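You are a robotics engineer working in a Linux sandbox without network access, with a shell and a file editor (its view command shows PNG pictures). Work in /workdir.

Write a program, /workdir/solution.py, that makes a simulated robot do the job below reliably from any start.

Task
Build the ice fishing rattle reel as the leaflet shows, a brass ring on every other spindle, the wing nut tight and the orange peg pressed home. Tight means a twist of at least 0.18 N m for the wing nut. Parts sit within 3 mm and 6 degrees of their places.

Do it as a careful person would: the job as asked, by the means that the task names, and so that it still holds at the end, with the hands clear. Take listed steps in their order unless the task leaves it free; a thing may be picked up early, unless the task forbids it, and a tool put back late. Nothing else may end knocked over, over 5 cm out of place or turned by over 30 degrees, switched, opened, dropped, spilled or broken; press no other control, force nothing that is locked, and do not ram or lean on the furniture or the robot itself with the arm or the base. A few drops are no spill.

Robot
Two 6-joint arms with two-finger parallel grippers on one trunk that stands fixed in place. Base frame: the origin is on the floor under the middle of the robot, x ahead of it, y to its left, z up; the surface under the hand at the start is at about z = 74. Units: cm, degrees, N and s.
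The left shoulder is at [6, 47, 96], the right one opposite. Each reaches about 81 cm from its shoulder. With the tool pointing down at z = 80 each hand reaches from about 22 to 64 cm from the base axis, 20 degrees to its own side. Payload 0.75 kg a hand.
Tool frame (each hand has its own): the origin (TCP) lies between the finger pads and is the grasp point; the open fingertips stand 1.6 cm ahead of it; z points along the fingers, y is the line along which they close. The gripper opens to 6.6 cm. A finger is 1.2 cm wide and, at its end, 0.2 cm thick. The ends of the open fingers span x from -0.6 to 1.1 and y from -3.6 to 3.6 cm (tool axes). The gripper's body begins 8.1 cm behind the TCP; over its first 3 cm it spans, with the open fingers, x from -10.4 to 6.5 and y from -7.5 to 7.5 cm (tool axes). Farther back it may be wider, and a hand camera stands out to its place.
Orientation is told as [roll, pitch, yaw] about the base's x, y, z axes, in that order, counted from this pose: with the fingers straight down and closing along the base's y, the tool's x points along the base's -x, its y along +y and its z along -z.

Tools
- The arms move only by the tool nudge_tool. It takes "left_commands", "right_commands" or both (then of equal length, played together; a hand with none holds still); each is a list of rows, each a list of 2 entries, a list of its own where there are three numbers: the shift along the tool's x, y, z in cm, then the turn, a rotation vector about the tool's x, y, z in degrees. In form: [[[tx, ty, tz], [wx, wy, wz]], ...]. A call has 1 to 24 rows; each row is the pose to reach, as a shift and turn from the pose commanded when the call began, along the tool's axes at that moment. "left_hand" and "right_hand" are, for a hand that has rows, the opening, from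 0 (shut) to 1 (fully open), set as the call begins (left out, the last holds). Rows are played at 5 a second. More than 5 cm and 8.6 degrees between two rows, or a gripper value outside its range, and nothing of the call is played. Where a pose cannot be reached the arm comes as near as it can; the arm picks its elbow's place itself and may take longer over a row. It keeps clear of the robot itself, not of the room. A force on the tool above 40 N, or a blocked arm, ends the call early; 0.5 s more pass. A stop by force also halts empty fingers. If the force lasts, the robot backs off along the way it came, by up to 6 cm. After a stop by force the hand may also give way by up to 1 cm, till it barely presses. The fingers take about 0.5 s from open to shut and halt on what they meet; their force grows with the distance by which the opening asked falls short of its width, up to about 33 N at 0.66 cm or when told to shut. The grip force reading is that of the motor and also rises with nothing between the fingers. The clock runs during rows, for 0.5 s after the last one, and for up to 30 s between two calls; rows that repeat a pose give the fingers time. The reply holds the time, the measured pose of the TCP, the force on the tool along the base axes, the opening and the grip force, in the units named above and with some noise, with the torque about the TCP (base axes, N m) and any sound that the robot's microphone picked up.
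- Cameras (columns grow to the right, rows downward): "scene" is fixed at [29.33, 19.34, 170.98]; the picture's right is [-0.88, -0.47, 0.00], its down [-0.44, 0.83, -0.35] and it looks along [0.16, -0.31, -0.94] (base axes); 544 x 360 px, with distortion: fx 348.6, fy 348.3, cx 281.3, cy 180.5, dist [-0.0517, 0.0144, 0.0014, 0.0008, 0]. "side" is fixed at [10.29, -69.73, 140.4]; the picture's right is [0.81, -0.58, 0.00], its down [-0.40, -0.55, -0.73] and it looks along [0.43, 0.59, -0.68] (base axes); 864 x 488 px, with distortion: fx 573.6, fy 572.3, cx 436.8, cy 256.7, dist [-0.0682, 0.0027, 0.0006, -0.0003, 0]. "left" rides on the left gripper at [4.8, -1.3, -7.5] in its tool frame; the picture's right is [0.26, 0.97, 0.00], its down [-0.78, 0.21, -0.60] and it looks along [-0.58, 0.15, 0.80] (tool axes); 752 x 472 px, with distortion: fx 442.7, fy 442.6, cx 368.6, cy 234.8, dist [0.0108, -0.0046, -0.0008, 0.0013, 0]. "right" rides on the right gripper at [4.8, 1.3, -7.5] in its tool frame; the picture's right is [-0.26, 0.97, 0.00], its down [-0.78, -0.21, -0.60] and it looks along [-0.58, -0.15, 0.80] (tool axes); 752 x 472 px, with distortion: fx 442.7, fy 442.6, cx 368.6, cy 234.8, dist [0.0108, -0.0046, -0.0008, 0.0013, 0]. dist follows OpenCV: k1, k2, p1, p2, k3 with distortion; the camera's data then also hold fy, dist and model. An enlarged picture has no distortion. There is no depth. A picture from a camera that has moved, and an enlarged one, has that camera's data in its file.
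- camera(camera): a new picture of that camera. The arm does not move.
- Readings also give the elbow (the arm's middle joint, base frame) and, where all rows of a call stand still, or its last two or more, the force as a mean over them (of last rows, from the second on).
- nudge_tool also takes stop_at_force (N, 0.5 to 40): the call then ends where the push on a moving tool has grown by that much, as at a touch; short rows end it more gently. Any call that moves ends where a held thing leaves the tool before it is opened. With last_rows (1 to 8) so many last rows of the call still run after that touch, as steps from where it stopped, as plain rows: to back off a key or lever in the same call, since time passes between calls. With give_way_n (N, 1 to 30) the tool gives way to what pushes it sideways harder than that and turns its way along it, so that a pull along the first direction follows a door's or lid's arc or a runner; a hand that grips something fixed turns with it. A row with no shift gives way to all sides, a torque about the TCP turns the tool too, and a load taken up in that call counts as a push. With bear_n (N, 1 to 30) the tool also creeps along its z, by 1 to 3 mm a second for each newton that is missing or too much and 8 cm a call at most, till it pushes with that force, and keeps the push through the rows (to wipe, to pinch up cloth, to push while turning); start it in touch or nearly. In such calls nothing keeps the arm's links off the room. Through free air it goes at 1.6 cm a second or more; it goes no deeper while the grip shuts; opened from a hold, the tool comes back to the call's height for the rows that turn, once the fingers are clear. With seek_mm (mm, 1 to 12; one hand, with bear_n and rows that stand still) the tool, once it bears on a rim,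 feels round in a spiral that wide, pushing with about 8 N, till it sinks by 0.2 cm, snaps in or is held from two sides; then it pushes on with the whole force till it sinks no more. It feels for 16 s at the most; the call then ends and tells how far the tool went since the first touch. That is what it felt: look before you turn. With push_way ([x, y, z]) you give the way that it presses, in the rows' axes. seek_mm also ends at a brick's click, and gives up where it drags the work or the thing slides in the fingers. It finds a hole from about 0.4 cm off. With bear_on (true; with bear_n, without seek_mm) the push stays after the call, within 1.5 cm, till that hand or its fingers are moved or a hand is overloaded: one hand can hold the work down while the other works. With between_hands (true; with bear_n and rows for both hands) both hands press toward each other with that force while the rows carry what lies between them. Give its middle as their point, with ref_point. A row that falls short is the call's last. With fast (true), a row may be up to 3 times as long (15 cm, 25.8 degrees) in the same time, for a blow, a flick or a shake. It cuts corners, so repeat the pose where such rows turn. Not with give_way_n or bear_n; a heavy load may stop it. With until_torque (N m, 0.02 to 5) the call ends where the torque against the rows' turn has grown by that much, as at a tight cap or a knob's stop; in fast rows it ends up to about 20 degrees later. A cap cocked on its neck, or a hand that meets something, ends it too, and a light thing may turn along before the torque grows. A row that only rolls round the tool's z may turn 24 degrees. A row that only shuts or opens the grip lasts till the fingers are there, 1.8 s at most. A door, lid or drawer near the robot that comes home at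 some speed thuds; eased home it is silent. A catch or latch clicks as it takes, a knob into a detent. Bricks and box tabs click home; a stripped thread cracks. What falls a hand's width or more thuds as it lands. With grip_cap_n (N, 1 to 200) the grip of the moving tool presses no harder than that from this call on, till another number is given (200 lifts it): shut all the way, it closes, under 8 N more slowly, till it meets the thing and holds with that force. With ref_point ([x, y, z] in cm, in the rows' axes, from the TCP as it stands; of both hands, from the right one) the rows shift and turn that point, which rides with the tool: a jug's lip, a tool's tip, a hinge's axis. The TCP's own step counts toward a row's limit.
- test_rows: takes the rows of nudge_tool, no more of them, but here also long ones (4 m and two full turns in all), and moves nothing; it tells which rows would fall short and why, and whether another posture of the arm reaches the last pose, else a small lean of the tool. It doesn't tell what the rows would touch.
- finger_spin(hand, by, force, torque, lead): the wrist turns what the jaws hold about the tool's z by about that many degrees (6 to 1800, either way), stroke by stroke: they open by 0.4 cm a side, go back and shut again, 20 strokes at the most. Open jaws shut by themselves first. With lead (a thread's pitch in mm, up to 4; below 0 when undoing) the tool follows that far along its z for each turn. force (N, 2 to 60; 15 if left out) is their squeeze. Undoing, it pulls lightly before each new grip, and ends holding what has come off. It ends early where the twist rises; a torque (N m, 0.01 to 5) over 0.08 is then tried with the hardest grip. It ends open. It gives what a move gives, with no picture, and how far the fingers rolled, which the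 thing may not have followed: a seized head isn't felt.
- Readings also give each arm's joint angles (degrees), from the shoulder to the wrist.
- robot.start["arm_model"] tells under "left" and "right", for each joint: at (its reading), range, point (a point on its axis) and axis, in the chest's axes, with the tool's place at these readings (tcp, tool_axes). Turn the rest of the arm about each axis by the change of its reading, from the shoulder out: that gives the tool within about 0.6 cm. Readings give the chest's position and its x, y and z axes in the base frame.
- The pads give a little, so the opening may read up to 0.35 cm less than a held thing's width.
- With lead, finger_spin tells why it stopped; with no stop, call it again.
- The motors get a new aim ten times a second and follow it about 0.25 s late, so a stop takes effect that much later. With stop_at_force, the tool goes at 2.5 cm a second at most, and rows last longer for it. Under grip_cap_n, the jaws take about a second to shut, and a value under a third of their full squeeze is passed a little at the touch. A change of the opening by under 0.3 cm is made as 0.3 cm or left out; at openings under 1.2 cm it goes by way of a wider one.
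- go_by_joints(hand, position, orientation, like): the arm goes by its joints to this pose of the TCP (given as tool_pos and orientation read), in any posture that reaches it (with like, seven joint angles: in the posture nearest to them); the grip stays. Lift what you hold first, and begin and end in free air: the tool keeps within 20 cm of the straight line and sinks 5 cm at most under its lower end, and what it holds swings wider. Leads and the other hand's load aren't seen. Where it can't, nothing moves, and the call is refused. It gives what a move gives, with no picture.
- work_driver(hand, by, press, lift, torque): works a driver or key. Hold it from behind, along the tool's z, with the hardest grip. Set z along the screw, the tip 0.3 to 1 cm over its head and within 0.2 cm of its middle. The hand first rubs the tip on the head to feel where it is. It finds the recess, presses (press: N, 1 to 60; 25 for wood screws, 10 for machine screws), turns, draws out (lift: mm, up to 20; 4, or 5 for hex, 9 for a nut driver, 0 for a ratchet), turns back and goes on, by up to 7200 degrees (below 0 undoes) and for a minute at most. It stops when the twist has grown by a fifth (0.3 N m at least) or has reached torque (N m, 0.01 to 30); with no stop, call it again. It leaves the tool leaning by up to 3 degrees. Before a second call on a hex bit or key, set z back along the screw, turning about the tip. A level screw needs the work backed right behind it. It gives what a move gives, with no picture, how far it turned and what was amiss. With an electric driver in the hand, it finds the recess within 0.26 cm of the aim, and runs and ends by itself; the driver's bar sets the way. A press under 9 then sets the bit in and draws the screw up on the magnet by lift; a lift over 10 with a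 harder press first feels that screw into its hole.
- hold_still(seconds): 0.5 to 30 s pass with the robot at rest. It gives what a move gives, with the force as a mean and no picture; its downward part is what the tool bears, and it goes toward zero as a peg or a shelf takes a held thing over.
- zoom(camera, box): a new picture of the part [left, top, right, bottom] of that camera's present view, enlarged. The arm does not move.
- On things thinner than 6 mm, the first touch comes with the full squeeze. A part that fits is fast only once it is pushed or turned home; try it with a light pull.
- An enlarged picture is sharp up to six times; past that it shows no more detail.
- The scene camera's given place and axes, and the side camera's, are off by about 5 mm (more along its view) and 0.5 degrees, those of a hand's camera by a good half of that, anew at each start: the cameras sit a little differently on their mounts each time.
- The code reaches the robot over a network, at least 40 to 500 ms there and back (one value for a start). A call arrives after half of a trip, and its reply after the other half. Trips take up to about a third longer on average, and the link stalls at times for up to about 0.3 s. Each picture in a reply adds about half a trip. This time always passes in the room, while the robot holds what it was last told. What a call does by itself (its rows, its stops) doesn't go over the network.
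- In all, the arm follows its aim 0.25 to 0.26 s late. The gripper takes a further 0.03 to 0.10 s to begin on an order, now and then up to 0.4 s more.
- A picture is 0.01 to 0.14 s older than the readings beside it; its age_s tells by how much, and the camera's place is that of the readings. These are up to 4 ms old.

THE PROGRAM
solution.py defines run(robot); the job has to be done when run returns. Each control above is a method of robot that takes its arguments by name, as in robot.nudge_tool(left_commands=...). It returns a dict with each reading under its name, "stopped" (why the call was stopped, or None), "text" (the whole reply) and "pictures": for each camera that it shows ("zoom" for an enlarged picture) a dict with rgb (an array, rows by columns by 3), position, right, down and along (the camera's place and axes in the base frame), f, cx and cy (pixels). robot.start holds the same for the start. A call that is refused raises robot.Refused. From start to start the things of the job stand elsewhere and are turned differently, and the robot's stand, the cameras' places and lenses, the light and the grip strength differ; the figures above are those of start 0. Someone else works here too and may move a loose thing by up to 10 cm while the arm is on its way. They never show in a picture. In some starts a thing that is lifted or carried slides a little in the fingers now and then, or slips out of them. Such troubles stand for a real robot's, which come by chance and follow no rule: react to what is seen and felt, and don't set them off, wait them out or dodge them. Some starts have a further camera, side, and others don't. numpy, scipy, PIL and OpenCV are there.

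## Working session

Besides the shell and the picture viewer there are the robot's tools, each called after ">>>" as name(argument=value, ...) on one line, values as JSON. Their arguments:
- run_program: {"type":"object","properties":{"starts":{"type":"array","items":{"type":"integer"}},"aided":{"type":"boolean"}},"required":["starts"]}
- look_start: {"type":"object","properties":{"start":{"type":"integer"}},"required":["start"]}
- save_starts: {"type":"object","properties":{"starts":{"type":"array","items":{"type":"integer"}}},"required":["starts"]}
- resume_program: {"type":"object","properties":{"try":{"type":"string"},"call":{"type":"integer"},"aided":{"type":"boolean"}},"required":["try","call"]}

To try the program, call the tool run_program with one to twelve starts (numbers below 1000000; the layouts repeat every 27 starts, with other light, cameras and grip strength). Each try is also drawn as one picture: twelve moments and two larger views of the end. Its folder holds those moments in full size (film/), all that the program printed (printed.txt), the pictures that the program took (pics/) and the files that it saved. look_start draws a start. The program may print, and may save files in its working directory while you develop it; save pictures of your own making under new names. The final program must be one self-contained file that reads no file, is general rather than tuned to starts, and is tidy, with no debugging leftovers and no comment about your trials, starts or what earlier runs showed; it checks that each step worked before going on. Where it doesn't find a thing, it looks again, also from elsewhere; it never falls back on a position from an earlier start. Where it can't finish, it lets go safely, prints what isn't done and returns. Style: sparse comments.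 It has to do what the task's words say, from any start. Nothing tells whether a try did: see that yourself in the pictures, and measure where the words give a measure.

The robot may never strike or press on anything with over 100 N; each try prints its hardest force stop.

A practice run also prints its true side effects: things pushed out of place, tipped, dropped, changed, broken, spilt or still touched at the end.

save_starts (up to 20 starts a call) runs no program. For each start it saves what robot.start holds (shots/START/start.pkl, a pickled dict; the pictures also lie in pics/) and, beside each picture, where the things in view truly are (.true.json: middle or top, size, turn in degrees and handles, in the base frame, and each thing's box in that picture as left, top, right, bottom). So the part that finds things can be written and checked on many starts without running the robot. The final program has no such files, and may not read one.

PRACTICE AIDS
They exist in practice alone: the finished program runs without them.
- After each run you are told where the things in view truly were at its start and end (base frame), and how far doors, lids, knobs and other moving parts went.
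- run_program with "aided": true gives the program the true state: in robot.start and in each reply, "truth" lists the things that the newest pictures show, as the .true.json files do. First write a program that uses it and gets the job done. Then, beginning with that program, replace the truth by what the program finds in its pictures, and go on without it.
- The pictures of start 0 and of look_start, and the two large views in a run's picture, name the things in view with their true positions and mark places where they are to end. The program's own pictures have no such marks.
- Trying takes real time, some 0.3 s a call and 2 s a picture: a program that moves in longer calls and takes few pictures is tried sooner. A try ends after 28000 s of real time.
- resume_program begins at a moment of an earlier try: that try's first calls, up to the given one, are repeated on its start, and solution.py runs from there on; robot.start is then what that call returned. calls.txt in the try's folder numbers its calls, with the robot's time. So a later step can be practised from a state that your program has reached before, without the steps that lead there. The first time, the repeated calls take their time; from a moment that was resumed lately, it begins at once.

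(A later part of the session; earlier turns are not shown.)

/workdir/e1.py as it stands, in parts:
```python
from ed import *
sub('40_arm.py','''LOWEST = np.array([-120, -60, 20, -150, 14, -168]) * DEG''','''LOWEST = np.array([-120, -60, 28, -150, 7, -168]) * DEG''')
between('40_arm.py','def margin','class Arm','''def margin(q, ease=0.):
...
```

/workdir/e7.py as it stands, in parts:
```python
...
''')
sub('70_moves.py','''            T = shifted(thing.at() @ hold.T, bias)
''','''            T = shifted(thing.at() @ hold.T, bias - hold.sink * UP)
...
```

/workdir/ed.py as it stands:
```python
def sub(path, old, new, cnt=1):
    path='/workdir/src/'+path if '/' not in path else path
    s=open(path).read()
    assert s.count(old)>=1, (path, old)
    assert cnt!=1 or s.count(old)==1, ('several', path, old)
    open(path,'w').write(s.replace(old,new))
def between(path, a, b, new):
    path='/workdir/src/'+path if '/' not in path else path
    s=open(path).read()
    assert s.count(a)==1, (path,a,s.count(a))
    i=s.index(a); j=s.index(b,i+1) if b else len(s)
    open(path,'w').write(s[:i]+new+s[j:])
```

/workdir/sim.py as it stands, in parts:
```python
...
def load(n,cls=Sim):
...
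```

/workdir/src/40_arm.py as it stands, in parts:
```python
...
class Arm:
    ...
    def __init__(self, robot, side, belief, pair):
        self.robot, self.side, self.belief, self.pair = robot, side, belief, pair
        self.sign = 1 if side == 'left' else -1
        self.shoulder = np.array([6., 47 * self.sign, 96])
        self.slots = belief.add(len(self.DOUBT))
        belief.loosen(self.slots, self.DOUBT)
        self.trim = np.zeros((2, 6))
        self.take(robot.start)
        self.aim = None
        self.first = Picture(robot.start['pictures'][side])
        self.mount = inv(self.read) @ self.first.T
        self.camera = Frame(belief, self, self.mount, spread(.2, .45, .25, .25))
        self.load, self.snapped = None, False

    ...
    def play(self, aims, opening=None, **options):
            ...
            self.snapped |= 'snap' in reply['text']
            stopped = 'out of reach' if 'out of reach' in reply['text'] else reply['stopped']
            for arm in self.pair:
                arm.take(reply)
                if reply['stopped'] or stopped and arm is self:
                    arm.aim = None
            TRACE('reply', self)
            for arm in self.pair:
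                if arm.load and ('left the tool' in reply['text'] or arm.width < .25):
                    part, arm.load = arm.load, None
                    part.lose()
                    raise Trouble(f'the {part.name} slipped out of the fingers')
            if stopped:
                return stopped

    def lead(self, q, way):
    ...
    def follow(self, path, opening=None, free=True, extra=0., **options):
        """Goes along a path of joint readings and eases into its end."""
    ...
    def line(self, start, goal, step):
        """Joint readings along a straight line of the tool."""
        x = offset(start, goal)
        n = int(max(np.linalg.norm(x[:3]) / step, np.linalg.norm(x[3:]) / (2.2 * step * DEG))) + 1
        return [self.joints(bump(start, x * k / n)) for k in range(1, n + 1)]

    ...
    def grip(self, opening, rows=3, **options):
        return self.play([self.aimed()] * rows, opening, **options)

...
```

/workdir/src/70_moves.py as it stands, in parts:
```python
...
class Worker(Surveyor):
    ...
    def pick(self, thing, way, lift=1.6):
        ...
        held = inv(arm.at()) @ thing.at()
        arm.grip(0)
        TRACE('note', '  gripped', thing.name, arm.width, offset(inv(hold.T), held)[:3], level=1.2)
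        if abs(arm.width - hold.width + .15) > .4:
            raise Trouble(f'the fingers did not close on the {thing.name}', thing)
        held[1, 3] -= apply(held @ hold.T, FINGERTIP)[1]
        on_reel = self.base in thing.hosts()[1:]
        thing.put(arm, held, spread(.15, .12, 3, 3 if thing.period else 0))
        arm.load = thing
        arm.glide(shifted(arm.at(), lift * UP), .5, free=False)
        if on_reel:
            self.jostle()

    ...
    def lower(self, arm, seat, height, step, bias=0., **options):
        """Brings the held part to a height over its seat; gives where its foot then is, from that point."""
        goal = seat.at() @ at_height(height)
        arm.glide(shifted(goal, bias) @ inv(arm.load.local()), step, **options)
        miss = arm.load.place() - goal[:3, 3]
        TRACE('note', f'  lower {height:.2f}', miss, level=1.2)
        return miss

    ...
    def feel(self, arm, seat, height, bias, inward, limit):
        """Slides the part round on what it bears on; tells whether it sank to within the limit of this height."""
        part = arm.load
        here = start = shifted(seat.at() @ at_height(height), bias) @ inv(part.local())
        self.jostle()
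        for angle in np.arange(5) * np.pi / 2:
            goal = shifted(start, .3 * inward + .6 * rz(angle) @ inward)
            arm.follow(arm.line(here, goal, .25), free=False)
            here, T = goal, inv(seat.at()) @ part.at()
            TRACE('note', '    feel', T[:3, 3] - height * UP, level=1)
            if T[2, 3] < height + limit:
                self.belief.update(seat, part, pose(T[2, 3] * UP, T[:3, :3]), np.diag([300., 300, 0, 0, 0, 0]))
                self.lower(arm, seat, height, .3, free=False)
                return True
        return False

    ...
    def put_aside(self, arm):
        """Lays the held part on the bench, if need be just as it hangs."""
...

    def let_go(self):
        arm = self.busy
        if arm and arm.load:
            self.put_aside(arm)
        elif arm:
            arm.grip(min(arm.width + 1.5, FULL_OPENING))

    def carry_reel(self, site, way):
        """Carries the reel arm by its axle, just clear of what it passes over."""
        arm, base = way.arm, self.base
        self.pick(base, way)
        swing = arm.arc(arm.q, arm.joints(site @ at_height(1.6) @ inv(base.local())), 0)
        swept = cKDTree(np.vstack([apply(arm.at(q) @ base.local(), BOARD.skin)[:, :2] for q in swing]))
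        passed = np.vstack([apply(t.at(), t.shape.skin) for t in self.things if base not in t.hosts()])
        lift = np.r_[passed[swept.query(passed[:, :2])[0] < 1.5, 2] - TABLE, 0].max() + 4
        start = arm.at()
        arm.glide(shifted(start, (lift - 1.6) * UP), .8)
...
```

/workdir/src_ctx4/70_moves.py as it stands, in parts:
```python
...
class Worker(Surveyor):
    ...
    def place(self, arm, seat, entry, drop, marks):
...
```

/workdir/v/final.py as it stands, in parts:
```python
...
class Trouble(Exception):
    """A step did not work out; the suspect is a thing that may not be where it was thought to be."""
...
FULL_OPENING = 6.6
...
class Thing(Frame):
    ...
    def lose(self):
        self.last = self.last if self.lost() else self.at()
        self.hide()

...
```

>>> run_program(starts=[357,363,364,365,366,367,368,369,370,371,372,373])

```text
start 357: the program ran to its end; ended at 950 s after 428 calls; force stops 0; side effects: none; picture: runs/070_start357/film.png
truly, at the start (base frame, cm): reel arm middle [36.6, 3.5, 80.5], turned -94.0 degrees; nylon spacer middle [49.2, 1.9, 74.6], turned -76.0 degrees; reel disc middle [31.2, 26.0, 75.2], turned -142.0 degrees; reel disc middle [48.1, 23.6, 75.2], turned 92.0 degrees; hub sleeve middle [24.9, 3.6, 75.6], turned -100.0 degrees; cage spindle middle [37.5, -19.8, 78.5], turned -114.0 degrees; cage spindle middle [41.5, -21.6, 78.5], turned -114.0 degrees; cage spindle middle [35.8, -23.4, 78.5], turned -114.0 degrees; cage spindle middle [39.8, -25.2, 78.5], turned -114.0 degrees; cage spindle middle [34.2, -27.0, 78.5], turned -114.0 degrees; cage spindle middle [38.2, -28.9, 78.5], turned -114.0 degrees; rattle ring middle [51.6, 11.0, 74.6], turned -90.0 degrees;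 rattle ring middle [51.0, -4.2, 74.6], turned 2.0 degrees; rattle ring middle [52.8, -22.0, 74.6], turned 128.0 degrees; drag washer middle [22.9, -14.4, 76.2], turned -65.0 degrees; steel collar middle [24.8, -18.4, 76.2], turned -65.0 degrees
truly, at the end (base frame, cm): reel arm middle [36.6, 3.6, 80.5], turned -94.0 degrees; nylon spacer middle [37.0, 9.5, 76.6], turned -111.0 degrees; reel disc middle [37.1, 9.5, 78.4], turned 144.0 degrees; reel disc middle [37.1, 9.4, 84.0], turned 83.0 degrees; hub sleeve middle [37.1, 9.4, 81.2], turned -1.0 degrees; cage spindle middle [33.0, 7.7, 80.5], turned -129.0 degrees; cage spindle middle [36.5, 5.1, 80.5], turned -126.0 degrees; cage spindle middle [33.6, 12.1, 80.5], turned -26.0 degrees; cage spindle middle [40.6, 6.8, 80.5], turned -127.0 degrees; cage spindle middle [41.1, 11.2, 80.5], turned -158.0 degrees; cage spindle middle [37.6, 13.8, 80.5], turned -156.0 degrees; rattle ring middle [41.2, 11.1, 78.8], turned 173.0 degrees; rattle ring middle [33.7, 12.2, 78.8], turned 41.0 degrees; rattle ring middle [36.6, 5.2, 78.8], turned 165.0 degrees; drag washer middle [37.1, 9.4, 85.4], turned -138.0 degrees; steel collar middle [37.1, 9.4, 85.8], turned -140.0 degrees
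The rattle reel is built.  t 950 calls 428 pics 77

start 363: the program ran to its end; ended at 1023 s after 431 calls; force stops 0; side effects: none; picture: runs/070_start363/film.png
truly, at the start (base frame, cm): reel arm middle [36.5, -1.0, 80.5], turned 90.0 degrees; nylon spacer middle [37.7, -19.8, 74.6], turned 123.0 degrees; reel disc middle [28.3, 24.0, 75.2], turned -160.0 degrees; reel disc middle [48.4, 25.1, 75.2], turned 155.0 degrees; hub sleeve middle [48.9, 13.1, 75.6], turned -166.0 degrees; cage spindle middle [46.4, -23.7, 78.5], turned -63.0 degrees; cage spindle middle [50.3, -21.7, 78.5], turned -63.0 degrees; cage spindle middle [48.2, -27.2, 78.5], turned -63.0 degrees; cage spindle middle [52.1, -25.2, 78.5], turned -63.0 degrees; cage spindle middle [50.1, -30.8, 78.5], turned -63.0 degrees; cage spindle middle [54.0, -28.8, 78.5], turned -63.0 degrees; rattle ring middle [50.5, -9.0, 74.6], turned -62.0 degrees; rattle ring middle [28.9, -34.7, 74.6], turned -108.0 degrees; rattle ring middle [47.7, -47.3, 74.6], turned 151.0 degrees; drag washer middle [26.9, -15.2, 76.2], turned -97.0 degrees; steel collar middle [26.3, -19.7, 76.2], turned -97.0 degrees
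truly, at the end (base frame, cm): reel arm middle [37.2, -2.0, 80.5], turned 83.0 degrees; nylon spacer middle [36.5, -7.8, 76.6], turned 173.0 degrees; reel disc middle [36.5, -7.8, 78.4], turned -114.0 degrees; reel disc middle [36.5, -7.8, 84.0], turned 126.0 degrees; hub sleeve middle [36.5, -7.8, 81.2], turned 171.0 degrees; cage spindle middle [38.3, -3.8, 80.5], turned -24.0 degrees; cage spindle middle [39.1, -11.4, 80.5], turned -21.0 degrees; cage spindle middle [40.9, -7.4, 80.5], turned -86.0 degrees; cage spindle middle [32.1, -8.3, 80.5], turned -60.0 degrees; cage spindle middle [33.9, -4.3, 80.5], turned -104.0 degrees; cage spindle middle [34.7, -11.8, 80.5], turned -39.0 degrees; rattle ring middle [38.2, -3.9, 78.8], turned -56.0 degrees; rattle ring middle [39.1, -11.4, 78.8], turned -177.0 degrees; rattle ring middle [32.1, -8.3, 78.8], turned 156.0 degrees; drag washer middle [36.5, -7.8, 85.4], turned -160.0 degrees; steel collar middle [36.5, -7.8, 85.8], turned 169.0 degrees
   t 554.5 heard: thud stopped in row 11 (left hand): the held thing left the tool; the commanded pose is now the measured one
the disc slipped out of the fingers; looking again
The rattle reel is built.  t 1023 calls 431 pics 76

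start 364: the program ran to its end; ended at 1075 s after 432 calls; force stops 0; side effects: none; picture: runs/070_start364/film.png
truly, at the start (base frame, cm): reel arm middle [35.1, -11.6, 80.5], turned -168.0 degrees; nylon spacer middle [38.6, 0.5, 74.6], turned -3.0 degrees; reel disc middle [40.4, 11.1, 75.2], turned 94.0 degrees; reel disc middle [53.1, 31.6, 75.2], turned 80.0 degrees; hub sleeve middle [38.2, 27.4, 75.6], turned -106.0 degrees; cage spindle middle [43.8, -32.0, 78.5], turned -58.0 degrees; cage spindle middle [47.5, -29.7, 78.5], turned -58.0 degrees; cage spindle middle [45.9, -35.4, 78.5], turned -58.0 degrees; cage spindle middle [49.6, -33.0, 78.5], turned -58.0 degrees; cage spindle middle [48.1, -38.8, 78.5], turned -58.0 degrees; cage spindle middle [51.8, -36.4, 78.5], turned -58.0 degrees; rattle ring middle [54.3, 2.2, 74.6], turned 120.0 degrees; rattle ring middle [61.6, -32.1, 74.6], turned 25.0 degrees; rattle ring middle [61.1, -10.7, 74.6], turned 157.0 degrees; drag washer middle [35.8, -23.7, 76.2], turned -98.0 degrees; steel collar middle [35.2, -28.1, 76.2], turned -98.0 degrees
truly, at the end (base frame, cm): reel arm middle [34.8, -13.4, 80.5], turned -137.0 degrees; nylon spacer middle [39.1, -9.3, 76.6], turned 14.0 degrees; reel disc middle [39.1, -9.4, 78.4], turned 28.0 degrees; reel disc middle [39.1, -9.4, 84.0], turned -32.0 degrees; hub sleeve middle [39.1, -9.4, 81.2], turned 148.0 degrees; cage spindle middle [43.0, -7.4, 80.5], turned -46.0 degrees; cage spindle middle [35.4, -7.1, 80.5], turned -63.0 degrees; cage spindle middle [39.3, -5.0, 80.5], turned 14.0 degrees; cage spindle middle [39.0, -13.9, 80.5], turned -32.0 degrees; cage spindle middle [42.8, -11.7, 80.5], turned 44.0 degrees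; cage spindle middle [35.2, -11.5, 80.5], turned -32.0 degrees; rattle ring middle [39.4, -5.0, 78.8], turned 103.0 degrees; rattle ring middle [35.3, -11.5, 78.8], turned 40.0 degrees; rattle ring middle [42.8, -11.6, 78.8], turned -114.0 degrees; drag washer middle [39.1, -9.4, 85.4], turned -92.0 degrees; steel collar middle [39.1, -9.4, 85.8], turned -148.0 degrees
the fingers did not close on the spacer; looking again
The rattle reel is built.  t 1075 calls 432 pics 80

start 365: the program ran to its end; ended at 6157 s after 1672 calls; force stops 8, the hardest at 60 N; side effects: none; picture: runs/070_start365/film.png
truly, at the start (base frame, cm): reel arm middle [50.3, 0.1, 80.5], turned 97.0 degrees; nylon spacer middle [32.6, 3.2, 74.6], turned -14.0 degrees; reel disc middle [30.6, 35.5, 75.2], turned 16.0 degrees; reel disc middle [51.9, 39.6, 75.2], turned 113.0 degrees; hub sleeve middle [27.1, 22.7, 75.6], turned 20.0 degrees; cage spindle middle [45.1, -17.9, 78.5], turned -91.0 degrees; cage spindle middle [49.5, -17.9, 78.5], turned -91.0 degrees; cage spindle middle [45.0, -21.9, 78.5], turned -91.0 degrees; cage spindle middle [49.4, -21.9, 78.5], turned -91.0 degrees; cage spindle middle [45.0, -25.9, 78.5], turned -91.0 degrees; cage spindle middle [49.4, -25.9, 78.5], turned -91.0 degrees; rattle ring middle [58.1, -16.5, 74.6], turned -55.0 degrees; rattle ring middle [29.2, -29.7, 74.6], turned -53.0 degrees; rattle ring middle [28.1, -8.4, 74.6], turned 58.0 degrees; drag washer middle [23.9, -14.5, 76.2], turned -69.0 degrees; steel collar middle [25.6, -18.7, 76.2], turned -69.0 degrees
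truly, at the end (base frame, cm): reel arm middle [41.4, 21.1, 80.5], turned 59.0 degrees; nylon spacer middle [38.4, 16.0, 76.6], turned 68.0 degrees; reel disc middle [38.4, 16.0, 78.4], turned 152.0 degrees; reel disc middle [46.1, 25.5, 77.2], turned 119.0 degrees; hub sleeve middle [38.4, 16.0, 81.2], turned 155.0 degrees; cage spindle middle [34.7, 13.7, 80.5], turned -61.0 degrees; cage spindle middle [38.6, 11.6, 80.5], turned 0.0 degrees; cage spindle middle [34.5, 18.1, 80.5], turned 33.0 degrees; cage spindle middle [42.3, 14.0, 80.5], turned -18.0 degrees; cage spindle middle [38.2, 20.4, 80.5], turned -41.0 degrees; cage spindle middle [42.1, 18.4, 80.5], turned 49.0 degrees; rattle ring middle [34.4, 18.1, 78.8], turned 86.0 degrees; rattle ring middle [38.5, 11.7, 78.8], turned -59.0 degrees; rattle ring middle [42.0, 18.4, 78.8], turned 91.0 degrees; drag washer middle [23.9, -14.5, 76.2], turned -69.0 degrees; steel collar middle [25.6, -18.7, 76.2], turned -69.0 degrees
a spindle has left its place; looking again
the reel arm is not to be seen; looking again
the reel arm is not to be seen; looking again
the reel arm is not to be seen; looking again
the reel arm is not to be seen; looking again
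the reel arm is not to be seen; looking again
the reel arm is not to be seen; looking again
Stopped: too many attempts have failed. Not done: spindle (5 to fit), disc (1 to fit), washer (1 to fit), collar (1 to fit), wing nut (1 to fit), peg   t 6157 calls 1672 pics 533

start 366: the program ran to its end; ended at 923 s after 415 calls; force stops 0; side effects: none; picture: runs/070_start366/film.png
truly, at the start (base frame, cm): reel arm middle [47.9, -2.7, 80.5], turned -144.0 degrees; nylon spacer middle [65.6, 18.6, 74.6], turned 145.0 degrees; reel disc middle [32.9, 26.2, 75.2], turned 59.0 degrees; reel disc middle [52.5, 34.9, 75.2], turned -163.0 degrees; hub sleeve middle [55.4, 14.4, 75.6], turned 102.0 degrees; cage spindle middle [54.3, -18.2, 78.5], turned -107.0 degrees; cage spindle middle [58.5, -19.5, 78.5], turned -107.0 degrees; cage spindle middle [53.2, -22.1, 78.5], turned -107.0 degrees; cage spindle middle [57.4, -23.4, 78.5], turned -107.0 degrees; cage spindle middle [52.0, -25.9, 78.5], turned -107.0 degrees; cage spindle middle [56.2, -27.2, 78.5], turned -107.0 degrees; rattle ring middle [42.5, -28.4, 74.6], turned -132.0 degrees; rattle ring middle [31.5, -3.9, 74.6], turned 160.0 degrees; rattle ring middle [45.2, -21.6, 74.6], turned -116.0 degrees; drag washer middle [31.7, -22.1, 76.2], turned -91.0 degrees; steel collar middle [31.6, -26.6, 76.2], turned -91.0 degrees
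truly, at the end (base frame, cm): reel arm middle [36.0, -10.6, 80.5], turned -140.0 degrees; nylon spacer middle [40.4, -6.9, 76.6], turned 109.0 degrees; reel disc middle [40.4, -6.9, 78.4], turned 124.0 degrees; reel disc middle [40.4, -6.9, 84.0], turned -177.0 degrees; hub sleeve middle [40.4, -6.9, 81.2], turned 108.0 degrees; cage spindle middle [42.8, -10.6, 80.5], turned -71.0 degrees; cage spindle middle [38.4, -10.9, 80.5], turned -86.0 degrees; cage spindle middle [44.8, -6.7, 80.5], turned -132.0 degrees; cage spindle middle [36.0, -7.2, 80.5], turned -87.0 degrees; cage spindle middle [42.4, -3.0, 80.5], turned -75.0 degrees; cage spindle middle [38.0, -3.3, 80.5], turned -143.0 degrees; rattle ring middle [38.4, -10.9, 78.8], turned -114.0 degrees; rattle ring middle [44.8, -6.6, 78.8], turned -152.0 degrees; rattle ring middle [38.0, -3.4, 78.8], turned -174.0 degrees; drag washer middle [40.4, -6.9, 85.3], turned -82.0 degrees; steel collar middle [40.4, -6.9, 85.8], turned -172.0 degrees
The rattle reel is built.  t 923 calls 415 pics 78

start 367: the program ran to its end; ended at 945 s after 419 calls; force stops 0; side effects: none; picture: runs/070_start367/film.png
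truly, at the start (base frame, cm): reel arm middle [46.9, -5.9, 80.5], turned 93.0 degrees; nylon spacer middle [26.7, 14.8, 74.6], turned -154.0 degrees; reel disc middle [41.7, 20.9, 75.2], turned -7.0 degrees; reel disc middle [59.6, 15.2, 75.2], turned 94.0 degrees; hub sleeve middle [26.0, 3.6, 75.6], turned -144.0 degrees; cage spindle middle [41.9, -23.4, 78.5], turned -68.0 degrees; cage spindle middle [45.9, -21.7, 78.5], turned -68.0 degrees; cage spindle middle [43.3, -27.1, 78.5], turned -68.0 degrees; cage spindle middle [47.4, -25.5, 78.5], turned -68.0 degrees; cage spindle middle [44.8, -30.8, 78.5], turned -68.0 degrees; cage spindle middle [48.9, -29.2, 78.5], turned -68.0 degrees; rattle ring middle [63.0, 3.9, 74.6], turned 72.0 degrees; rattle ring middle [61.0, -18.3, 74.6], turned -69.0 degrees; rattle ring middle [58.1, -12.0, 74.6], turned 49.0 degrees; drag washer middle [33.3, -18.3, 76.2], turned -103.0 degrees; steel collar middle [32.3, -22.7, 76.2], turned -103.0 degrees
truly, at the end (base frame, cm): reel arm middle [42.7, -4.6, 80.5], turned 105.0 degrees; nylon spacer middle [44.1, -10.2, 76.6], turned -27.0 degrees; reel disc middle [44.1, -10.2, 84.0], turned 89.0 degrees; reel disc middle [44.1, -10.2, 78.4], turned 89.0 degrees; hub sleeve middle [44.1, -10.2, 81.2], turned 122.0 degrees; cage spindle middle [47.9, -12.5, 80.5], turned 1.0 degrees; cage spindle middle [40.3, -12.4, 80.5], turned -58.0 degrees; cage spindle middle [44.2, -5.8, 80.5], turned -2.0 degrees; cage spindle middle [44.0, -14.6, 80.5], turned -44.0 degrees; cage spindle middle [47.9, -8.1, 80.5], turned -59.0 degrees; cage spindle middle [40.3, -8.0, 80.5], turned -79.0 degrees; rattle ring middle [40.3, -8.1, 78.8], turned 87.0 degrees; rattle ring middle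 [47.8, -8.1, 78.8], turned -72.0 degrees; rattle ring middle [43.9, -14.6, 78.8], turned 48.0 degrees; drag washer middle [44.1, -10.2, 85.4], turned -104.0 degrees; steel collar middle [44.1, -10.2, 85.8], turned -153.0 degrees
The rattle reel is built.  t 945 calls 419 pics 77

start 368: the program ran to its end; ended at 963 s after 446 calls; force stops 0; side effects: none; picture: runs/070_start368/film.png
truly, at the start (base frame, cm): reel arm middle [51.3, -0.8, 80.5], turned -9.0 degrees; nylon spacer middle [36.1, 10.4, 74.6], turned 26.0 degrees; reel disc middle [32.6, 27.1, 75.2], turned 81.0 degrees; reel disc middle [58.2, 26.8, 75.2], turned 133.0 degrees; hub sleeve middle [59.2, 9.3, 75.6], turned -178.0 degrees; cage spindle middle [54.1, -19.2, 78.5], turned -67.0 degrees; cage spindle middle [58.1, -17.4, 78.5], turned -67.0 degrees; cage spindle middle [55.7, -22.8, 78.5], turned -67.0 degrees; cage spindle middle [59.7, -21.1, 78.5], turned -67.0 degrees; cage spindle middle [57.2, -26.5, 78.5], turned -67.0 degrees; cage spindle middle [61.3, -24.8, 78.5], turned -67.0 degrees; rattle ring middle [31.6, 0.7, 74.6], turned 149.0 degrees; rattle ring middle [35.3, -10.0, 74.6], turned -176.0 degrees; rattle ring middle [44.8, -16.4, 74.6], turned 81.0 degrees; drag washer middle [31.6, -16.5, 76.2], turned -99.0 degrees; steel collar middle [30.9, -20.9, 76.2], turned -99.0 degrees
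truly, at the end (base frame, cm): reel arm middle [35.2, -2.3, 80.5], turned -4.0 degrees; nylon spacer middle [29.4, -1.8, 76.6], turned -8.0 degrees; reel disc middle [29.4, -1.8, 78.4], turned 9.0 degrees; reel disc middle [29.5, -1.8, 84.0], turned 69.0 degrees; hub sleeve middle [29.4, -1.8, 81.2], turned 177.0 degrees; cage spindle middle [26.7, 1.6, 80.5], turned 42.0 degrees; cage spindle middle [27.9, -5.9, 80.5], turned -22.0 degrees; cage spindle middle [33.8, -1.1, 80.5], turned -80.0 degrees; cage spindle middle [25.2, -2.5, 80.5], turned -6.0 degrees; cage spindle middle [31.1, 2.3, 80.5], turned -20.0 degrees; cage spindle middle [32.2, -5.2, 80.5], turned -25.0 degrees; rattle ring middle [25.2, -2.4, 78.8], turned 111.0 degrees; rattle ring middle [31.1, 2.4, 78.8], turned 165.0 degrees; rattle ring middle [32.3, -5.1, 78.8], turned -136.0 degrees; drag washer middle [29.5, -1.8, 85.4], turned -95.0 degrees; steel collar middle [29.5, -1.8, 85.8], turned -147.0 degrees
the fingers did not close on the ring; looking again
The rattle reel is built.  t 963 calls 446 pics 83

start 369: the program ran to its end; ended at 1179 s after 458 calls; force stops 0; side effects: none; picture: runs/070_start369/film.png
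truly, at the start (base frame, cm): reel arm middle [47.1, 8.0, 80.5], turned 96.0 degrees; nylon spacer middle [36.8, 25.3, 74.6], turned -8.0 degrees; reel disc middle [35.6, 39.6, 75.2], turned -58.0 degrees; reel disc middle [55.5, 43.5, 75.2], turned 95.0 degrees; hub sleeve middle [51.4, 28.0, 75.6], turned -126.0 degrees; cage spindle middle [55.3, -12.8, 78.5], turned -89.0 degrees; cage spindle middle [59.7, -12.8, 78.5], turned -89.0 degrees; cage spindle middle [55.3, -16.8, 78.5], turned -89.0 degrees; cage spindle middle [59.7, -16.8, 78.5], turned -89.0 degrees; cage spindle middle [55.4, -20.8, 78.5], turned -89.0 degrees; cage spindle middle [59.8, -20.8, 78.5], turned -89.0 degrees; rattle ring middle [31.6, 19.0, 74.6], turned -178.0 degrees; rattle ring middle [36.3, 15.6, 74.6], turned 169.0 degrees; rattle ring middle [49.1, -31.7, 74.6], turned -19.0 degrees; drag washer middle [29.6, -5.9, 76.2], turned -67.0 degrees; steel collar middle [31.4, -10.0, 76.2], turned -67.0 degrees
truly, at the end (base frame, cm): reel arm middle [37.0, 0.5, 80.5], turned -33.0 degrees; nylon spacer middle [32.1, 3.6, 76.6], turned -60.0 degrees; reel disc middle [32.1, 3.6, 78.4], turned -96.0 degrees; reel disc middle [32.1, 3.6, 84.0], turned 24.0 degrees; hub sleeve middle [32.1, 3.6, 81.2], turned -175.0 degrees; cage spindle middle [35.6, 1.0, 80.5], turned -36.0 degrees; cage spindle middle [31.6, -0.8, 80.5], turned -80.0 degrees; cage spindle middle [36.1, 5.3, 80.5], turned -96.0 degrees; cage spindle middle [28.1, 1.7, 80.5], turned -65.0 degrees; cage spindle middle [32.5, 7.9, 80.5], turned -36.0 degrees; cage spindle middle [28.5, 6.1, 80.5], turned -99.0 degrees; rattle ring middle [35.6, 0.9, 78.8], turned 162.0 degrees; rattle ring middle [32.5,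 7.8, 78.8], turned 152.0 degrees; drag washer middle [32.1, 3.6, 85.4], turned -72.0 degrees; steel collar middle [32.1, 3.6, 85.8], turned -141.0 degrees; wing nut middle [32.1, 3.6, 87.1], turned -131.0 degrees
the reel arm is not where it was put; looking again
the fingers did not close on the wing nut; looking again
The rattle reel is built.  t 1178 calls 458 pics 81

start 370: the program ran to its end; ended at 1084 s after 437 calls; force stops 0; side effects: none; picture: runs/070_start370/film.png
truly, at the start (base frame, cm): reel arm middle [45.5, -1.2, 80.5], turned -176.0 degrees; nylon spacer middle [31.7, 15.0, 74.6], turned 122.0 degrees; reel disc middle [34.7, 27.8, 75.2], turned -89.0 degrees; reel disc middle [52.3, 16.7, 75.2], turned -145.0 degrees; hub sleeve middle [22.5, 4.7, 75.6], turned 76.0 degrees; cage spindle middle [45.0, -25.5, 78.5], turned -112.0 degrees; cage spindle middle [49.1, -27.1, 78.5], turned -112.0 degrees; cage spindle middle [43.6, -29.2, 78.5], turned -112.0 degrees; cage spindle middle [47.6, -30.8, 78.5], turned -112.0 degrees; cage spindle middle [42.1, -32.9, 78.5], turned -112.0 degrees; cage spindle middle [46.2, -34.5, 78.5], turned -112.0 degrees; rattle ring middle [23.2, -6.1, 74.6], turned 149.0 degrees; rattle ring middle [45.3, -17.3, 74.6], turned -91.0 degrees; rattle ring middle [61.4, -23.0, 74.6], turned 30.0 degrees; drag washer middle [26.7, -11.4, 76.2], turned -96.0 degrees; steel collar middle [26.2, -15.9, 76.2], turned -96.0 degrees
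truly, at the end (base frame, cm): reel arm middle [35.6, 2.8, 80.5], turned -124.0 degrees; nylon spacer middle [38.9, 7.7, 76.6], turned 109.0 degrees; reel disc middle [38.8, 7.7, 84.0], turned -94.0 degrees; reel disc middle [38.8, 7.7, 78.4], turned -154.0 degrees; hub sleeve middle [38.9, 7.7, 81.2], turned -161.0 degrees; cage spindle middle [42.5, 5.2, 80.5], turned -17.0 degrees; cage spindle middle [38.6, 3.3, 80.5], turned -52.0 degrees; cage spindle middle [42.8, 9.6, 80.5], turned 28.0 degrees; cage spindle middle [34.9, 5.8, 80.5], turned -35.0 degrees; cage spindle middle [39.1, 12.1, 80.5], turned 9.0 degrees; cage spindle middle [35.2, 10.1, 80.5], turned -32.0 degrees; rattle ring middle [42.8, 9.5, 78.8], turned 160.0 degrees; rattle ring middle [35.2, 10.2, 78.8], turned -32.0 degrees; rattle ring middle [38.6, 3.4, 78.8], turned 70.0 degrees; drag washer middle [38.8, 7.7, 85.4], turned -142.0 degrees; steel collar middle [38.9, 7.7, 85.8], turned 9.0 degrees
The rattle reel is built.  t 1084 calls 437 pics 80

start 371: the program ran to its end; ended at 1130 s after 514 calls; force stops 0; side effects: none; picture: runs/070_start371/film.png
truly, at the start (base frame, cm): reel arm middle [43.0, 9.1, 80.5], turned -90.0 degrees; nylon spacer middle [30.4, 5.2, 74.6], turned -35.0 degrees; reel disc middle [35.8, 32.1, 75.2], turned -139.0 degrees; reel disc middle [57.4, 33.5, 75.2], turned -11.0 degrees; hub sleeve middle [25.3, 7.6, 75.6], turned -44.0 degrees; cage spindle middle [46.2, -11.6, 78.5], turned -84.0 degrees; cage spindle middle [50.5, -11.2, 78.5], turned -84.0 degrees; cage spindle middle [46.5, -15.6, 78.5], turned -84.0 degrees; cage spindle middle [50.9, -15.2, 78.5], turned -84.0 degrees; cage spindle middle [46.9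, -19.6, 78.5], turned -84.0 degrees; cage spindle middle [51.3, -19.1, 78.5], turned -84.0 degrees; rattle ring middle [25.5, 2.4, 74.6], turned -94.0 degrees; rattle ring middle [58.9, -22.1, 74.6], turned 155.0 degrees; rattle ring middle [48.5, -29.9, 74.6], turned 172.0 degrees; drag washer middle [35.8, -9.3, 76.2], turned -99.0 degrees; steel collar middle [35.0, -13.7, 76.2], turned -99.0 degrees
truly, at the end (base frame, cm): reel arm middle [41.2, 6.9, 80.5], turned 16.0 degrees; nylon spacer middle [35.5, 5.4, 76.6], turned -108.0 degrees; reel disc middle [35.5, 5.4, 78.4], turned 152.0 degrees; reel disc middle [35.5, 5.4, 84.0], turned -29.0 degrees; hub sleeve middle [35.5, 5.4, 81.2], turned -90.0 degrees; cage spindle middle [31.7, 7.5, 80.5], turned -107.0 degrees; cage spindle middle [31.8, 3.1, 80.5], turned -60.0 degrees; cage spindle middle [35.4, 9.8, 80.5], turned -60.0 degrees; cage spindle middle [35.6, 1.1, 80.5], turned -59.0 degrees; cage spindle middle [39.3, 7.7, 80.5], turned -110.0 degrees; cage spindle middle [39.4, 3.3, 80.5], turned -28.0 degrees; rattle ring middle [35.4, 9.9, 78.8], turned 2.0 degrees; rattle ring middle [39.3, 3.4, 78.8], turned -144.0 degrees; rattle ring middle [31.7, 3.2, 78.8], turned -131.0 degrees; drag washer middle [35.5, 5.4, 85.4], turned -151.0 degrees; steel collar middle [35.5, 5.4, 85.8], turned -143.0 degrees
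the sleeve is not where it was; looking again
the ring slipped out of the fingers; looking again
The rattle reel is built.  t 1130 calls 514 pics 92

start 372: the program ran to its end; ended at 965 s after 432 calls; force stops 0; side effects: none; picture: runs/070_start372/film.png
truly, at the start (base frame, cm): reel arm middle [41.2, 2.9, 80.5], turned -174.0 degrees; nylon spacer middle [28.7, -13.1, 74.6], turned -30.0 degrees; reel disc middle [38.9, 17.8, 75.2], turned -89.0 degrees; reel disc middle [53.7, 23.1, 75.2], turned 99.0 degrees; hub sleeve middle [25.0, 3.2, 75.6], turned -147.0 degrees; cage spindle middle [42.1, -19.7, 78.5], turned -99.0 degrees; cage spindle middle [46.4, -20.4, 78.5], turned -99.0 degrees; cage spindle middle [41.5, -23.6, 78.5], turned -99.0 degrees; cage spindle middle [45.8, -24.3, 78.5], turned -99.0 degrees; cage spindle middle [40.8, -27.6, 78.5], turned -99.0 degrees; cage spindle middle [45.2, -28.3, 78.5], turned -99.0 degrees; rattle ring middle [28.2, -17.9, 74.6], turned -6.0 degrees; rattle ring middle [44.3, -12.8, 74.6], turned -154.0 degrees; rattle ring middle [25.7, -45.4, 74.6], turned -120.0 degrees; drag washer middle [23.1, -22.6, 76.2], turned -91.0 degrees; steel collar middle [23.1, -27.1, 76.2], turned -91.0 degrees
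truly, at the end (base frame, cm): reel arm middle [36.0, -10.2, 80.5], turned -99.0 degrees; nylon spacer middle [37.0, -4.5, 76.6], turned -155.0 degrees; reel disc middle [37.0, -4.5, 78.4], turned -145.0 degrees; reel disc middle [37.0, -4.5, 84.0], turned 95.0 degrees; hub sleeve middle [37.0, -4.5, 81.2], turned -53.0 degrees; cage spindle middle [33.0, -2.7, 80.5], turned -116.0 degrees; cage spindle middle [33.4, -7.0, 80.5], turned -72.0 degrees; cage spindle middle [36.6, -0.1, 80.5], turned -42.0 degrees; cage spindle middle [37.3, -8.9, 80.5], turned -85.0 degrees; cage spindle middle [40.6, -2.0, 80.5], turned -99.0 degrees; cage spindle middle [41.0, -6.4, 80.5], turned -46.0 degrees; rattle ring middle [33.1, -2.7, 78.8], turned -154.0 degrees; rattle ring middle [40.7, -2.0, 78.8], turned 151.0 degrees; rattle ring middle [37.4, -8.8, 78.8], turned 169.0 degrees; drag washer middle [37.0, -4.5, 85.4], turned 139.0 degrees; steel collar middle [37.0, -4.5, 85.8], turned 140.0 degrees
The rattle reel is built.  t 965 calls 432 pics 77

start 373: the program ran to its end; ended at 976 s after 433 calls; force stops 0; side effects: none; picture: runs/070_start373/film.png
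truly, at the start (base frame, cm): reel arm middle [55.8, -7.5, 80.5], turned 121.0 degrees; nylon spacer middle [49.0, 16.0, 74.6], turned 59.0 degrees; reel disc middle [37.3, 28.4, 75.2], turned 9.0 degrees; reel disc middle [65.1, 22.4, 75.2], turned -66.0 degrees; hub sleeve middle [33.9, 15.7, 75.6], turned 16.0 degrees; cage spindle middle [50.6, -25.0, 78.5], turned -119.0 degrees; cage spindle middle [54.4, -27.1, 78.5], turned -119.0 degrees; cage spindle middle [48.7, -28.5, 78.5], turned -119.0 degrees; cage spindle middle [52.5, -30.6, 78.5], turned -119.0 degrees; cage spindle middle [46.7, -32.0, 78.5], turned -119.0 degrees; cage spindle middle [50.6, -34.1, 78.5], turned -119.0 degrees; rattle ring middle [34.0, -13.2, 74.6], turned -45.0 degrees; rattle ring middle [36.2, -40.0, 74.6], turned 156.0 degrees; rattle ring middle [55.5, -41.6, 74.6], turned 75.0 degrees; drag washer middle [34.0, -24.6, 76.2], turned -66.0 degrees; steel collar middle [35.9, -28.7, 76.2], turned -66.0 degrees
truly, at the end (base frame, cm): reel arm middle [38.0, -1.2, 80.5], turned 123.0 degrees; nylon spacer middle [41.1, -6.1, 76.6], turned -12.0 degrees; reel disc middle [41.1, -6.1, 78.4], turned -100.0 degrees; reel disc middle [41.1, -6.1, 84.0], turned -101.0 degrees; hub sleeve middle [41.1, -6.1, 81.2], turned -71.0 degrees; cage spindle middle [36.9, -7.6, 80.5], turned -89.0 degrees; cage spindle middle [40.3, -10.5, 80.5], turned -87.0 degrees; cage spindle middle [37.7, -3.3, 80.5], turned -133.0 degrees; cage spindle middle [44.4, -9.0, 80.5], turned -42.0 degrees; cage spindle middle [41.9, -1.8, 80.5], turned -57.0 degrees; cage spindle middle [45.2, -4.7, 80.5], turned -112.0 degrees; rattle ring middle [45.2, -4.6, 78.8], turned -99.0 degrees; rattle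 ring middle [37.7, -3.4, 78.8], turned -124.0 degrees; rattle ring middle [40.4, -10.5, 78.8], turned 155.0 degrees; drag washer middle [41.1, -6.1, 85.4], turned 93.0 degrees; steel collar middle [41.1, -6.1, 85.8], turned 17.0 degrees
The rattle reel is built.  t 976 calls 433 pics 77
```

```bash
cd /workdir; grep -n "looking again\|thud\|stopped" runs/070_start365/log.txt | cut -c1-170 | head -70
```

```text
30:   t 191.3 heard: thud stopped in row 7 (left hand): the held thing left the tool; the commanded pose is now the measured one
31:the disc slipped out of the fingers; looking again
162:the disc does not go onto the spindles; looking again
165:   t 593.7 stopped in row 7 (left hand): the arm was blocked; the commanded pose is now the measured one
166:the left arm was stopped on its way; looking again
169:   t 598.4 stopped in row 17 (left hand): the force on the tool passed its limit at 40 N (the readings are from after the
170:the left arm was stopped on its way; looking again
173:   t 601.5 stopped in row 10 (left hand): the force on the tool passed its limit at 46 N (the readings are from after the
174:the left arm was stopped on its way; looking again
177:   t 603.4 stopped in row 3 (left hand): the force on the tool passed its limit at 48 N (the readings are from after the 
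178:the left arm was stopped on its way; looking again
181:   t 605.3 stopped in row 3 (left hand): the force on the tool passed its limit at 60 N (the readings are from after the 
182:the left arm was stopped on its way; looking again
185:   t 607.2 stopped in row 3 (left hand): the force on the tool passed its limit at 58 N (the readings are from after the 
186:the left arm was stopped on its way; looking again
189:   t 610.8 stopped in row 11 (left hand): the force on the tool passed its limit at 50 N (the readings are from after the
190:the left arm was stopped on its way; looking again
193:   t 612.8 stopped in row 4 (left hand): the force on the tool passed its limit at 50 N (the readings are from after the 
194:the left arm was stopped on its way; looking again
197:   t 615.0 stopped in row 5 (left hand): the held thing left the tool; the commanded pose is now the measured one
198:the disc slipped out of the fingers; looking again
467:a spindle has left its place; looking again
878:a spindle has left its place; looking again
1409:a spindle has left its place; looking again
2050:a spindle has left its place; looking again
2528:the spindle is not where it was; looking again
3126:   t 5105.1 stopped in row 1 (left hand): the force on the tool passed its limit at 44 N (the readings are from after the 
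3178:a spindle has left its place; looking again
3299:the reel arm is not to be seen; looking again
3405:the reel arm is not to be seen; looking again
3461:the reel arm is not to be seen; looking again
3476:the reel arm is not to be seen; looking again
3491:the reel arm is not to be seen; looking again
3506:the reel arm is not to be seen; looking again
```

View /workdir/runs/070_start365/film.png

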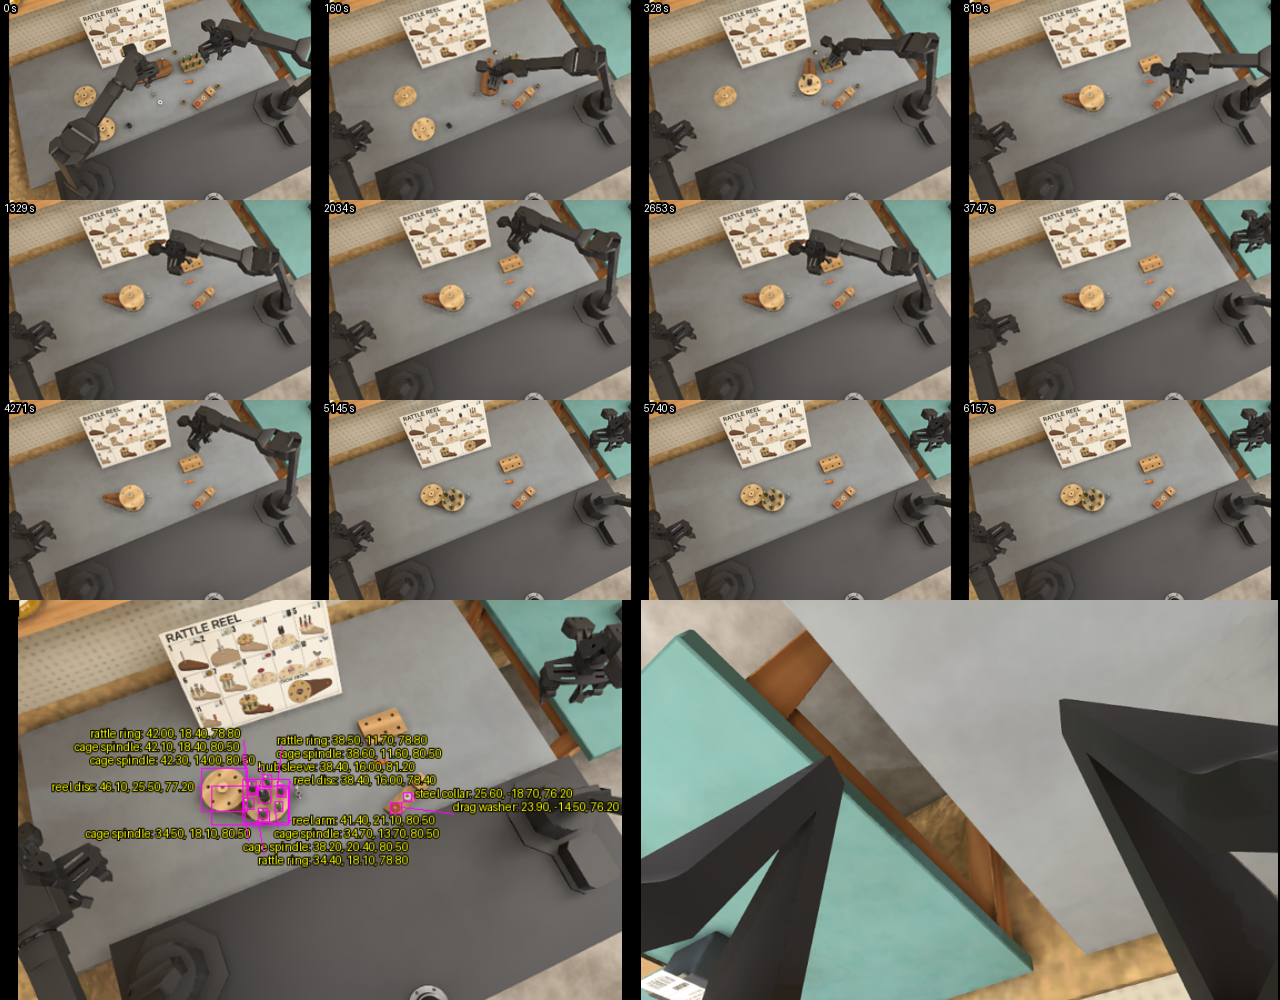

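```bash
cd /workdir; sed -n '143,168p;197,262p' runs/070_start365/log.txt | cut -c1-190
```

```text
  lower 2.40 [-0.04 -0.04  0.03]
  lower 1.00 [-0.01  0.   -0.01]
  seated ring [0.02 0.03 0.03] 0.3
== call 250 t 545 pic 50 audit
  audit []
== call 252 t 547 pic 51 mount disc
MOUNT disc (52,39) l tilt 20 w 3.0+1.4 hc 0.0 drop 0 cost 0.6
  land [0.03 0.02 0.06]
  gripped disc 2.84 [-0.03  0.01 -0.06]
  doubt disc 0.125 [np.False_, np.False_, np.False_, np.False_, np.False_, np.False_, np.False_, np.False_]
  doubt far 0.113
  lower 4.70 [-0.12 -0.02  0.01]
  lower 3.35 [0.07 0.   0.15]
  enter disc 0 0.15
  lower 1.40 [-0.   -0.03  0.19]
  lower 0.00 [ 0.06 -0.37  1.52]
  lower 0.00 [ 0.12 -0.24  1.45]
  lower 0.00 [ 0.1  -0.29  1.4 ]
  lower 0.00 [ 0.15 -0.46  1.44]
the disc does not go onto the spindles; looking again
== call 269 t 588 pic 54 survey
SHIFT disc (39,-6) l tilt 20 w 0.7+1.4 hc 0.0 drop 0 cost 0.3 to [38. 18.] standing
   t 593.7 stopped in row 7 (left hand): the arm was blocked; the commanded pose is now the measured one
the left arm was stopped on its way; looking again
== call 271 t 594 pic 54 survey
SHIFT disc (39,-1) l tilt 20 w 0.7+1.4 hc 0.0 drop 0 cost 0.3 to [38. 18.] standing
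   t 615.0 stopped in row 5 (left hand): the held thing left the tool; the commanded pose is now the measured one
the disc slipped out of the fingers; looking again
== call 287 t 615 pic 54 survey
  [-] MISS reel arm share 0.00 odd 0.0
  [-] MISS wing nut share 0.18 odd 9.9
STOCK lost: ['disc'] located []
  [55] MISS reel arm share 0.20 odd 10.6
  [55] MISS reel arm share 0.13 odd 17.2
  [56] MISS reel arm share 0.02 odd 2.3
  [56] MISS reel arm share 0.07 odd 8.4
  [58] MISS spindle share 0.40 odd 3.9
  [58] MISS spindle share 0.40 odd 4.0
  [58] MISS wing nut share 0.42 odd 4.4
  [58] MISS wing nut share 0.40 odd 6.9
  [59] nothing disc 0.18 [45.25 23.48 77.88] 115 0.17 [39.43 19.49 70.74] 117
  [60] MISS disc share 0.00 odd 0.0
  [60] MISS disc share 0.00 odd 0.0
  [60] MISS reel arm share 0.02 odd 1.8
  [60] MISS reel arm share 0.11 odd 6.5
  [60] MISS spindle share 0.02 odd 0.3
  [60] MISS spindle share 0.00 odd 0.0
  [60] MISS spindle share 0.16 odd 11.6
  [60] MISS spindle share 0.17 odd 12.2
  [60] MISS spindle share 0.00 odd 0.0
  [60] MISS spindle share 0.00 odd 0.0
  [60] MISS spindle share 0.00 odd 0.0
  [60] MISS spindle share 0.00 odd 0.0
  [60] MISS sleeve share 0.00 odd 0.0
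  [60] MISS sleeve share 0.00 odd 0.0
  [60] MISS spindle share 0.00 odd 0.0
  [60] MISS spindle share 0.00 odd 0.0
  [60] MISS spindle share 0.00 odd 0.0
  [60] MISS spindle share 0.00 odd 0.0
  [60] MISS ring share 0.00 odd 0.0
  [60] MISS ring share 0.00 odd 0.0
  [60] MISS ring share 0.00 odd 0.0
  [60] MISS ring share 0.00 odd 0.0
  [60] MISS ring share 0.00 odd 0.0
  [60] MISS ring share 0.00 odd 0.0
  [60] MISS wing nut share 0.61 odd 1.3
  [60] seen wing nut share 0.59 odd 2.5 [ 0.32 -0.46  0.19] [-0.6  -0.59  0.21]
  [61] MISS disc share 0.00 odd 0.0
  [61] MISS disc share 0.00 odd 0.0
  [61] MISS reel arm share 0.30 odd 7.1
  [61] MISS reel arm share 0.26 odd 8.3
  [61] MISS spindle share 0.01 odd 0.1
  [61] MISS spindle share 0.01 odd 0.1
  [61] MISS sleeve share 0.20 odd 18.2
  [61] MISS sleeve share 0.00 odd 0.0
  [61] MISS spindle share 0.00 odd 0.0
  [61] MISS spindle share 0.00 odd 0.0
  [61] MISS spindle share 0.35 odd 18.1
  [61] MISS spindle share 0.37 odd 18.3
  [61] MISS spindle share 0.00 odd 0.0
  [61] MISS spindle share 0.00 odd 0.0
  [61] MISS spindle share 0.08 odd 9.5
  [61] MISS spindle share 0.07 odd 9.8
  [61] MISS spindle share 0.45 odd 2.6
  [61] MISS spindle share 0.43 odd 2.7
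  [61] MISS ring share 0.00 odd 0.0
  [61] MISS ring share 0.00 odd 0.0
  [61] MISS ring share 0.41 odd 25.0
  [61] MISS ring share 0.00 odd 0.0
  [61] MISS ring share 0.52 odd 14.1
  [61] MISS ring share 0.00 odd 0.0
  [62] MISS disc share 0.01 odd 0.1
```

```bash
cd /workdir; cat > e8.py <<'E'
from ed import *
sub('40_arm.py',"""                if arm.load and ('left the tool' in reply['text'] or arm.width < .25):
                    part, arm.load = arm.load, None
                    part.lose()
                    raise Trouble(f'the {part.name} slipped out of the fingers')
            if stopped:
                return stopped
""","""                arm.check_load('left the tool' in reply['text'] or arm.width < .25)
            if stopped:
                return stopped

    def check_load(self, gone):
        if self.load and gone:
            part, self.load = self.load, None
            part.lose()
            raise Trouble(f'the {part.name} slipped out of the fingers')

    def check_span(self):
        \"\"\"Fingers that lose a part over the axle or a spindle close on that instead.\"\"\"
        self.check_load(self.width < self.span - .6)
""")
sub('40_arm.py',"self.load, self.snapped = None, False","self.load, self.span, self.snapped = None, 0., False")
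sub('70_moves.py',"        arm.load = thing\n","        arm.load, arm.span = thing, arm.width\n")
sub('70_moves.py',"""step, **options)
        miss = arm.load.place() - goal[:3, 3]
""","""step, **options)
        arm.check_span()
        miss = arm.load.place() - goal[:3, 3]
""")
sub('70_moves.py',"""            arm.follow(arm.line(here, goal, .25), free=False)
""","""            arm.follow(arm.line(here, goal, .25), free=False)
            arm.check_span()
""")
between('70_moves.py','    def let_go(self','    def carry_reel','''    def let_go(self):
        """Empties the hand; what cannot be carried off is given up, and not pulled at again."""
        arm = self.busy
        if arm and arm.load:
            try:
                self.put_aside(arm)
            except Trouble as trouble:
                print(trouble)
            if not arm.load:
                return
            arm.load.lose()
            arm.load = None
        if arm:
            arm.grip(min(arm.width + 1.5, FULL_OPENING))

''')
E
PYTHONPATH=/workdir python e8.py; grep -n "def let_go" -A16 src/70_moves.py; grep -n "def restore" -A22 dev.py | cut -c1-160; ls runs/070_start365/ck_2*
```

```text
269:    def let_go(self):
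270-        """Empties the hand; what cannot be carried off is given up, and not pulled at again."""
271-        arm = self.busy
272-        if arm and arm.load:
273-            try:
274-                self.put_aside(arm)
275-            except Trouble as trouble:
276-                print(trouble)
277-            if not arm.load:
278-                return
279-            arm.load.lose()
280-            arm.load = None
281-        if arm:
282-            arm.grip(min(arm.width + 1.5, FULL_OPENING))
283-
284-    def carry_reel(self, site, way):
285-        """Carries the reel arm by its axle, just clear of what it passes over."""
141:def restore(path, robot):
142-    robot.n, LOG['n'], obj = thaw(open(path, 'rb').read(), robot)
143-    return obj
144-plain_read = Bench.read
145-def read_and_keep(self, picture, camera, things):
146-    firsts = [a.first for a in self.arms]; replies = [a.reply for a in self.arms]
147-    for a in self.arms: a.first = None; a.reply = {k: v for k, v in a.reply.items() if k != 'pictures'}
148-    data = freeze((self, picture, camera, things)) if LOG['save'] else None
149-    for a, f, r in zip(self.arms, firsts, replies): a.first, a.reply = f, r
150-    LOG['odd'] = False
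151-    out = plain_read(self, picture, camera, things)
152-    if data and (LOG['odd'] or LOG['save'] > 1): open(f'pre{picture.n:03d}.pkl', 'wb').write(data)
153-    return out
154-Bench.read = read_and_keep
runs/070_start365/ck_203.pkl
runs/070_start365/ck_218.pkl
runs/070_start365/ck_23.pkl
runs/070_start365/ck_232.pkl
runs/070_start365/ck_250.pkl
runs/070_start365/ck_252.pkl
runs/070_start365/ck_269.pkl
runs/070_start365/ck_271.pkl
runs/070_start365/ck_273.pkl
runs/070_start365/ck_275.pkl
runs/070_start365/ck_277.pkl
runs/070_start365/ck_279.pkl
runs/070_start365/ck_281.pkl
runs/070_start365/ck_283.pkl
runs/070_start365/ck_285.pkl
runs/070_start365/ck_287.pkl
```

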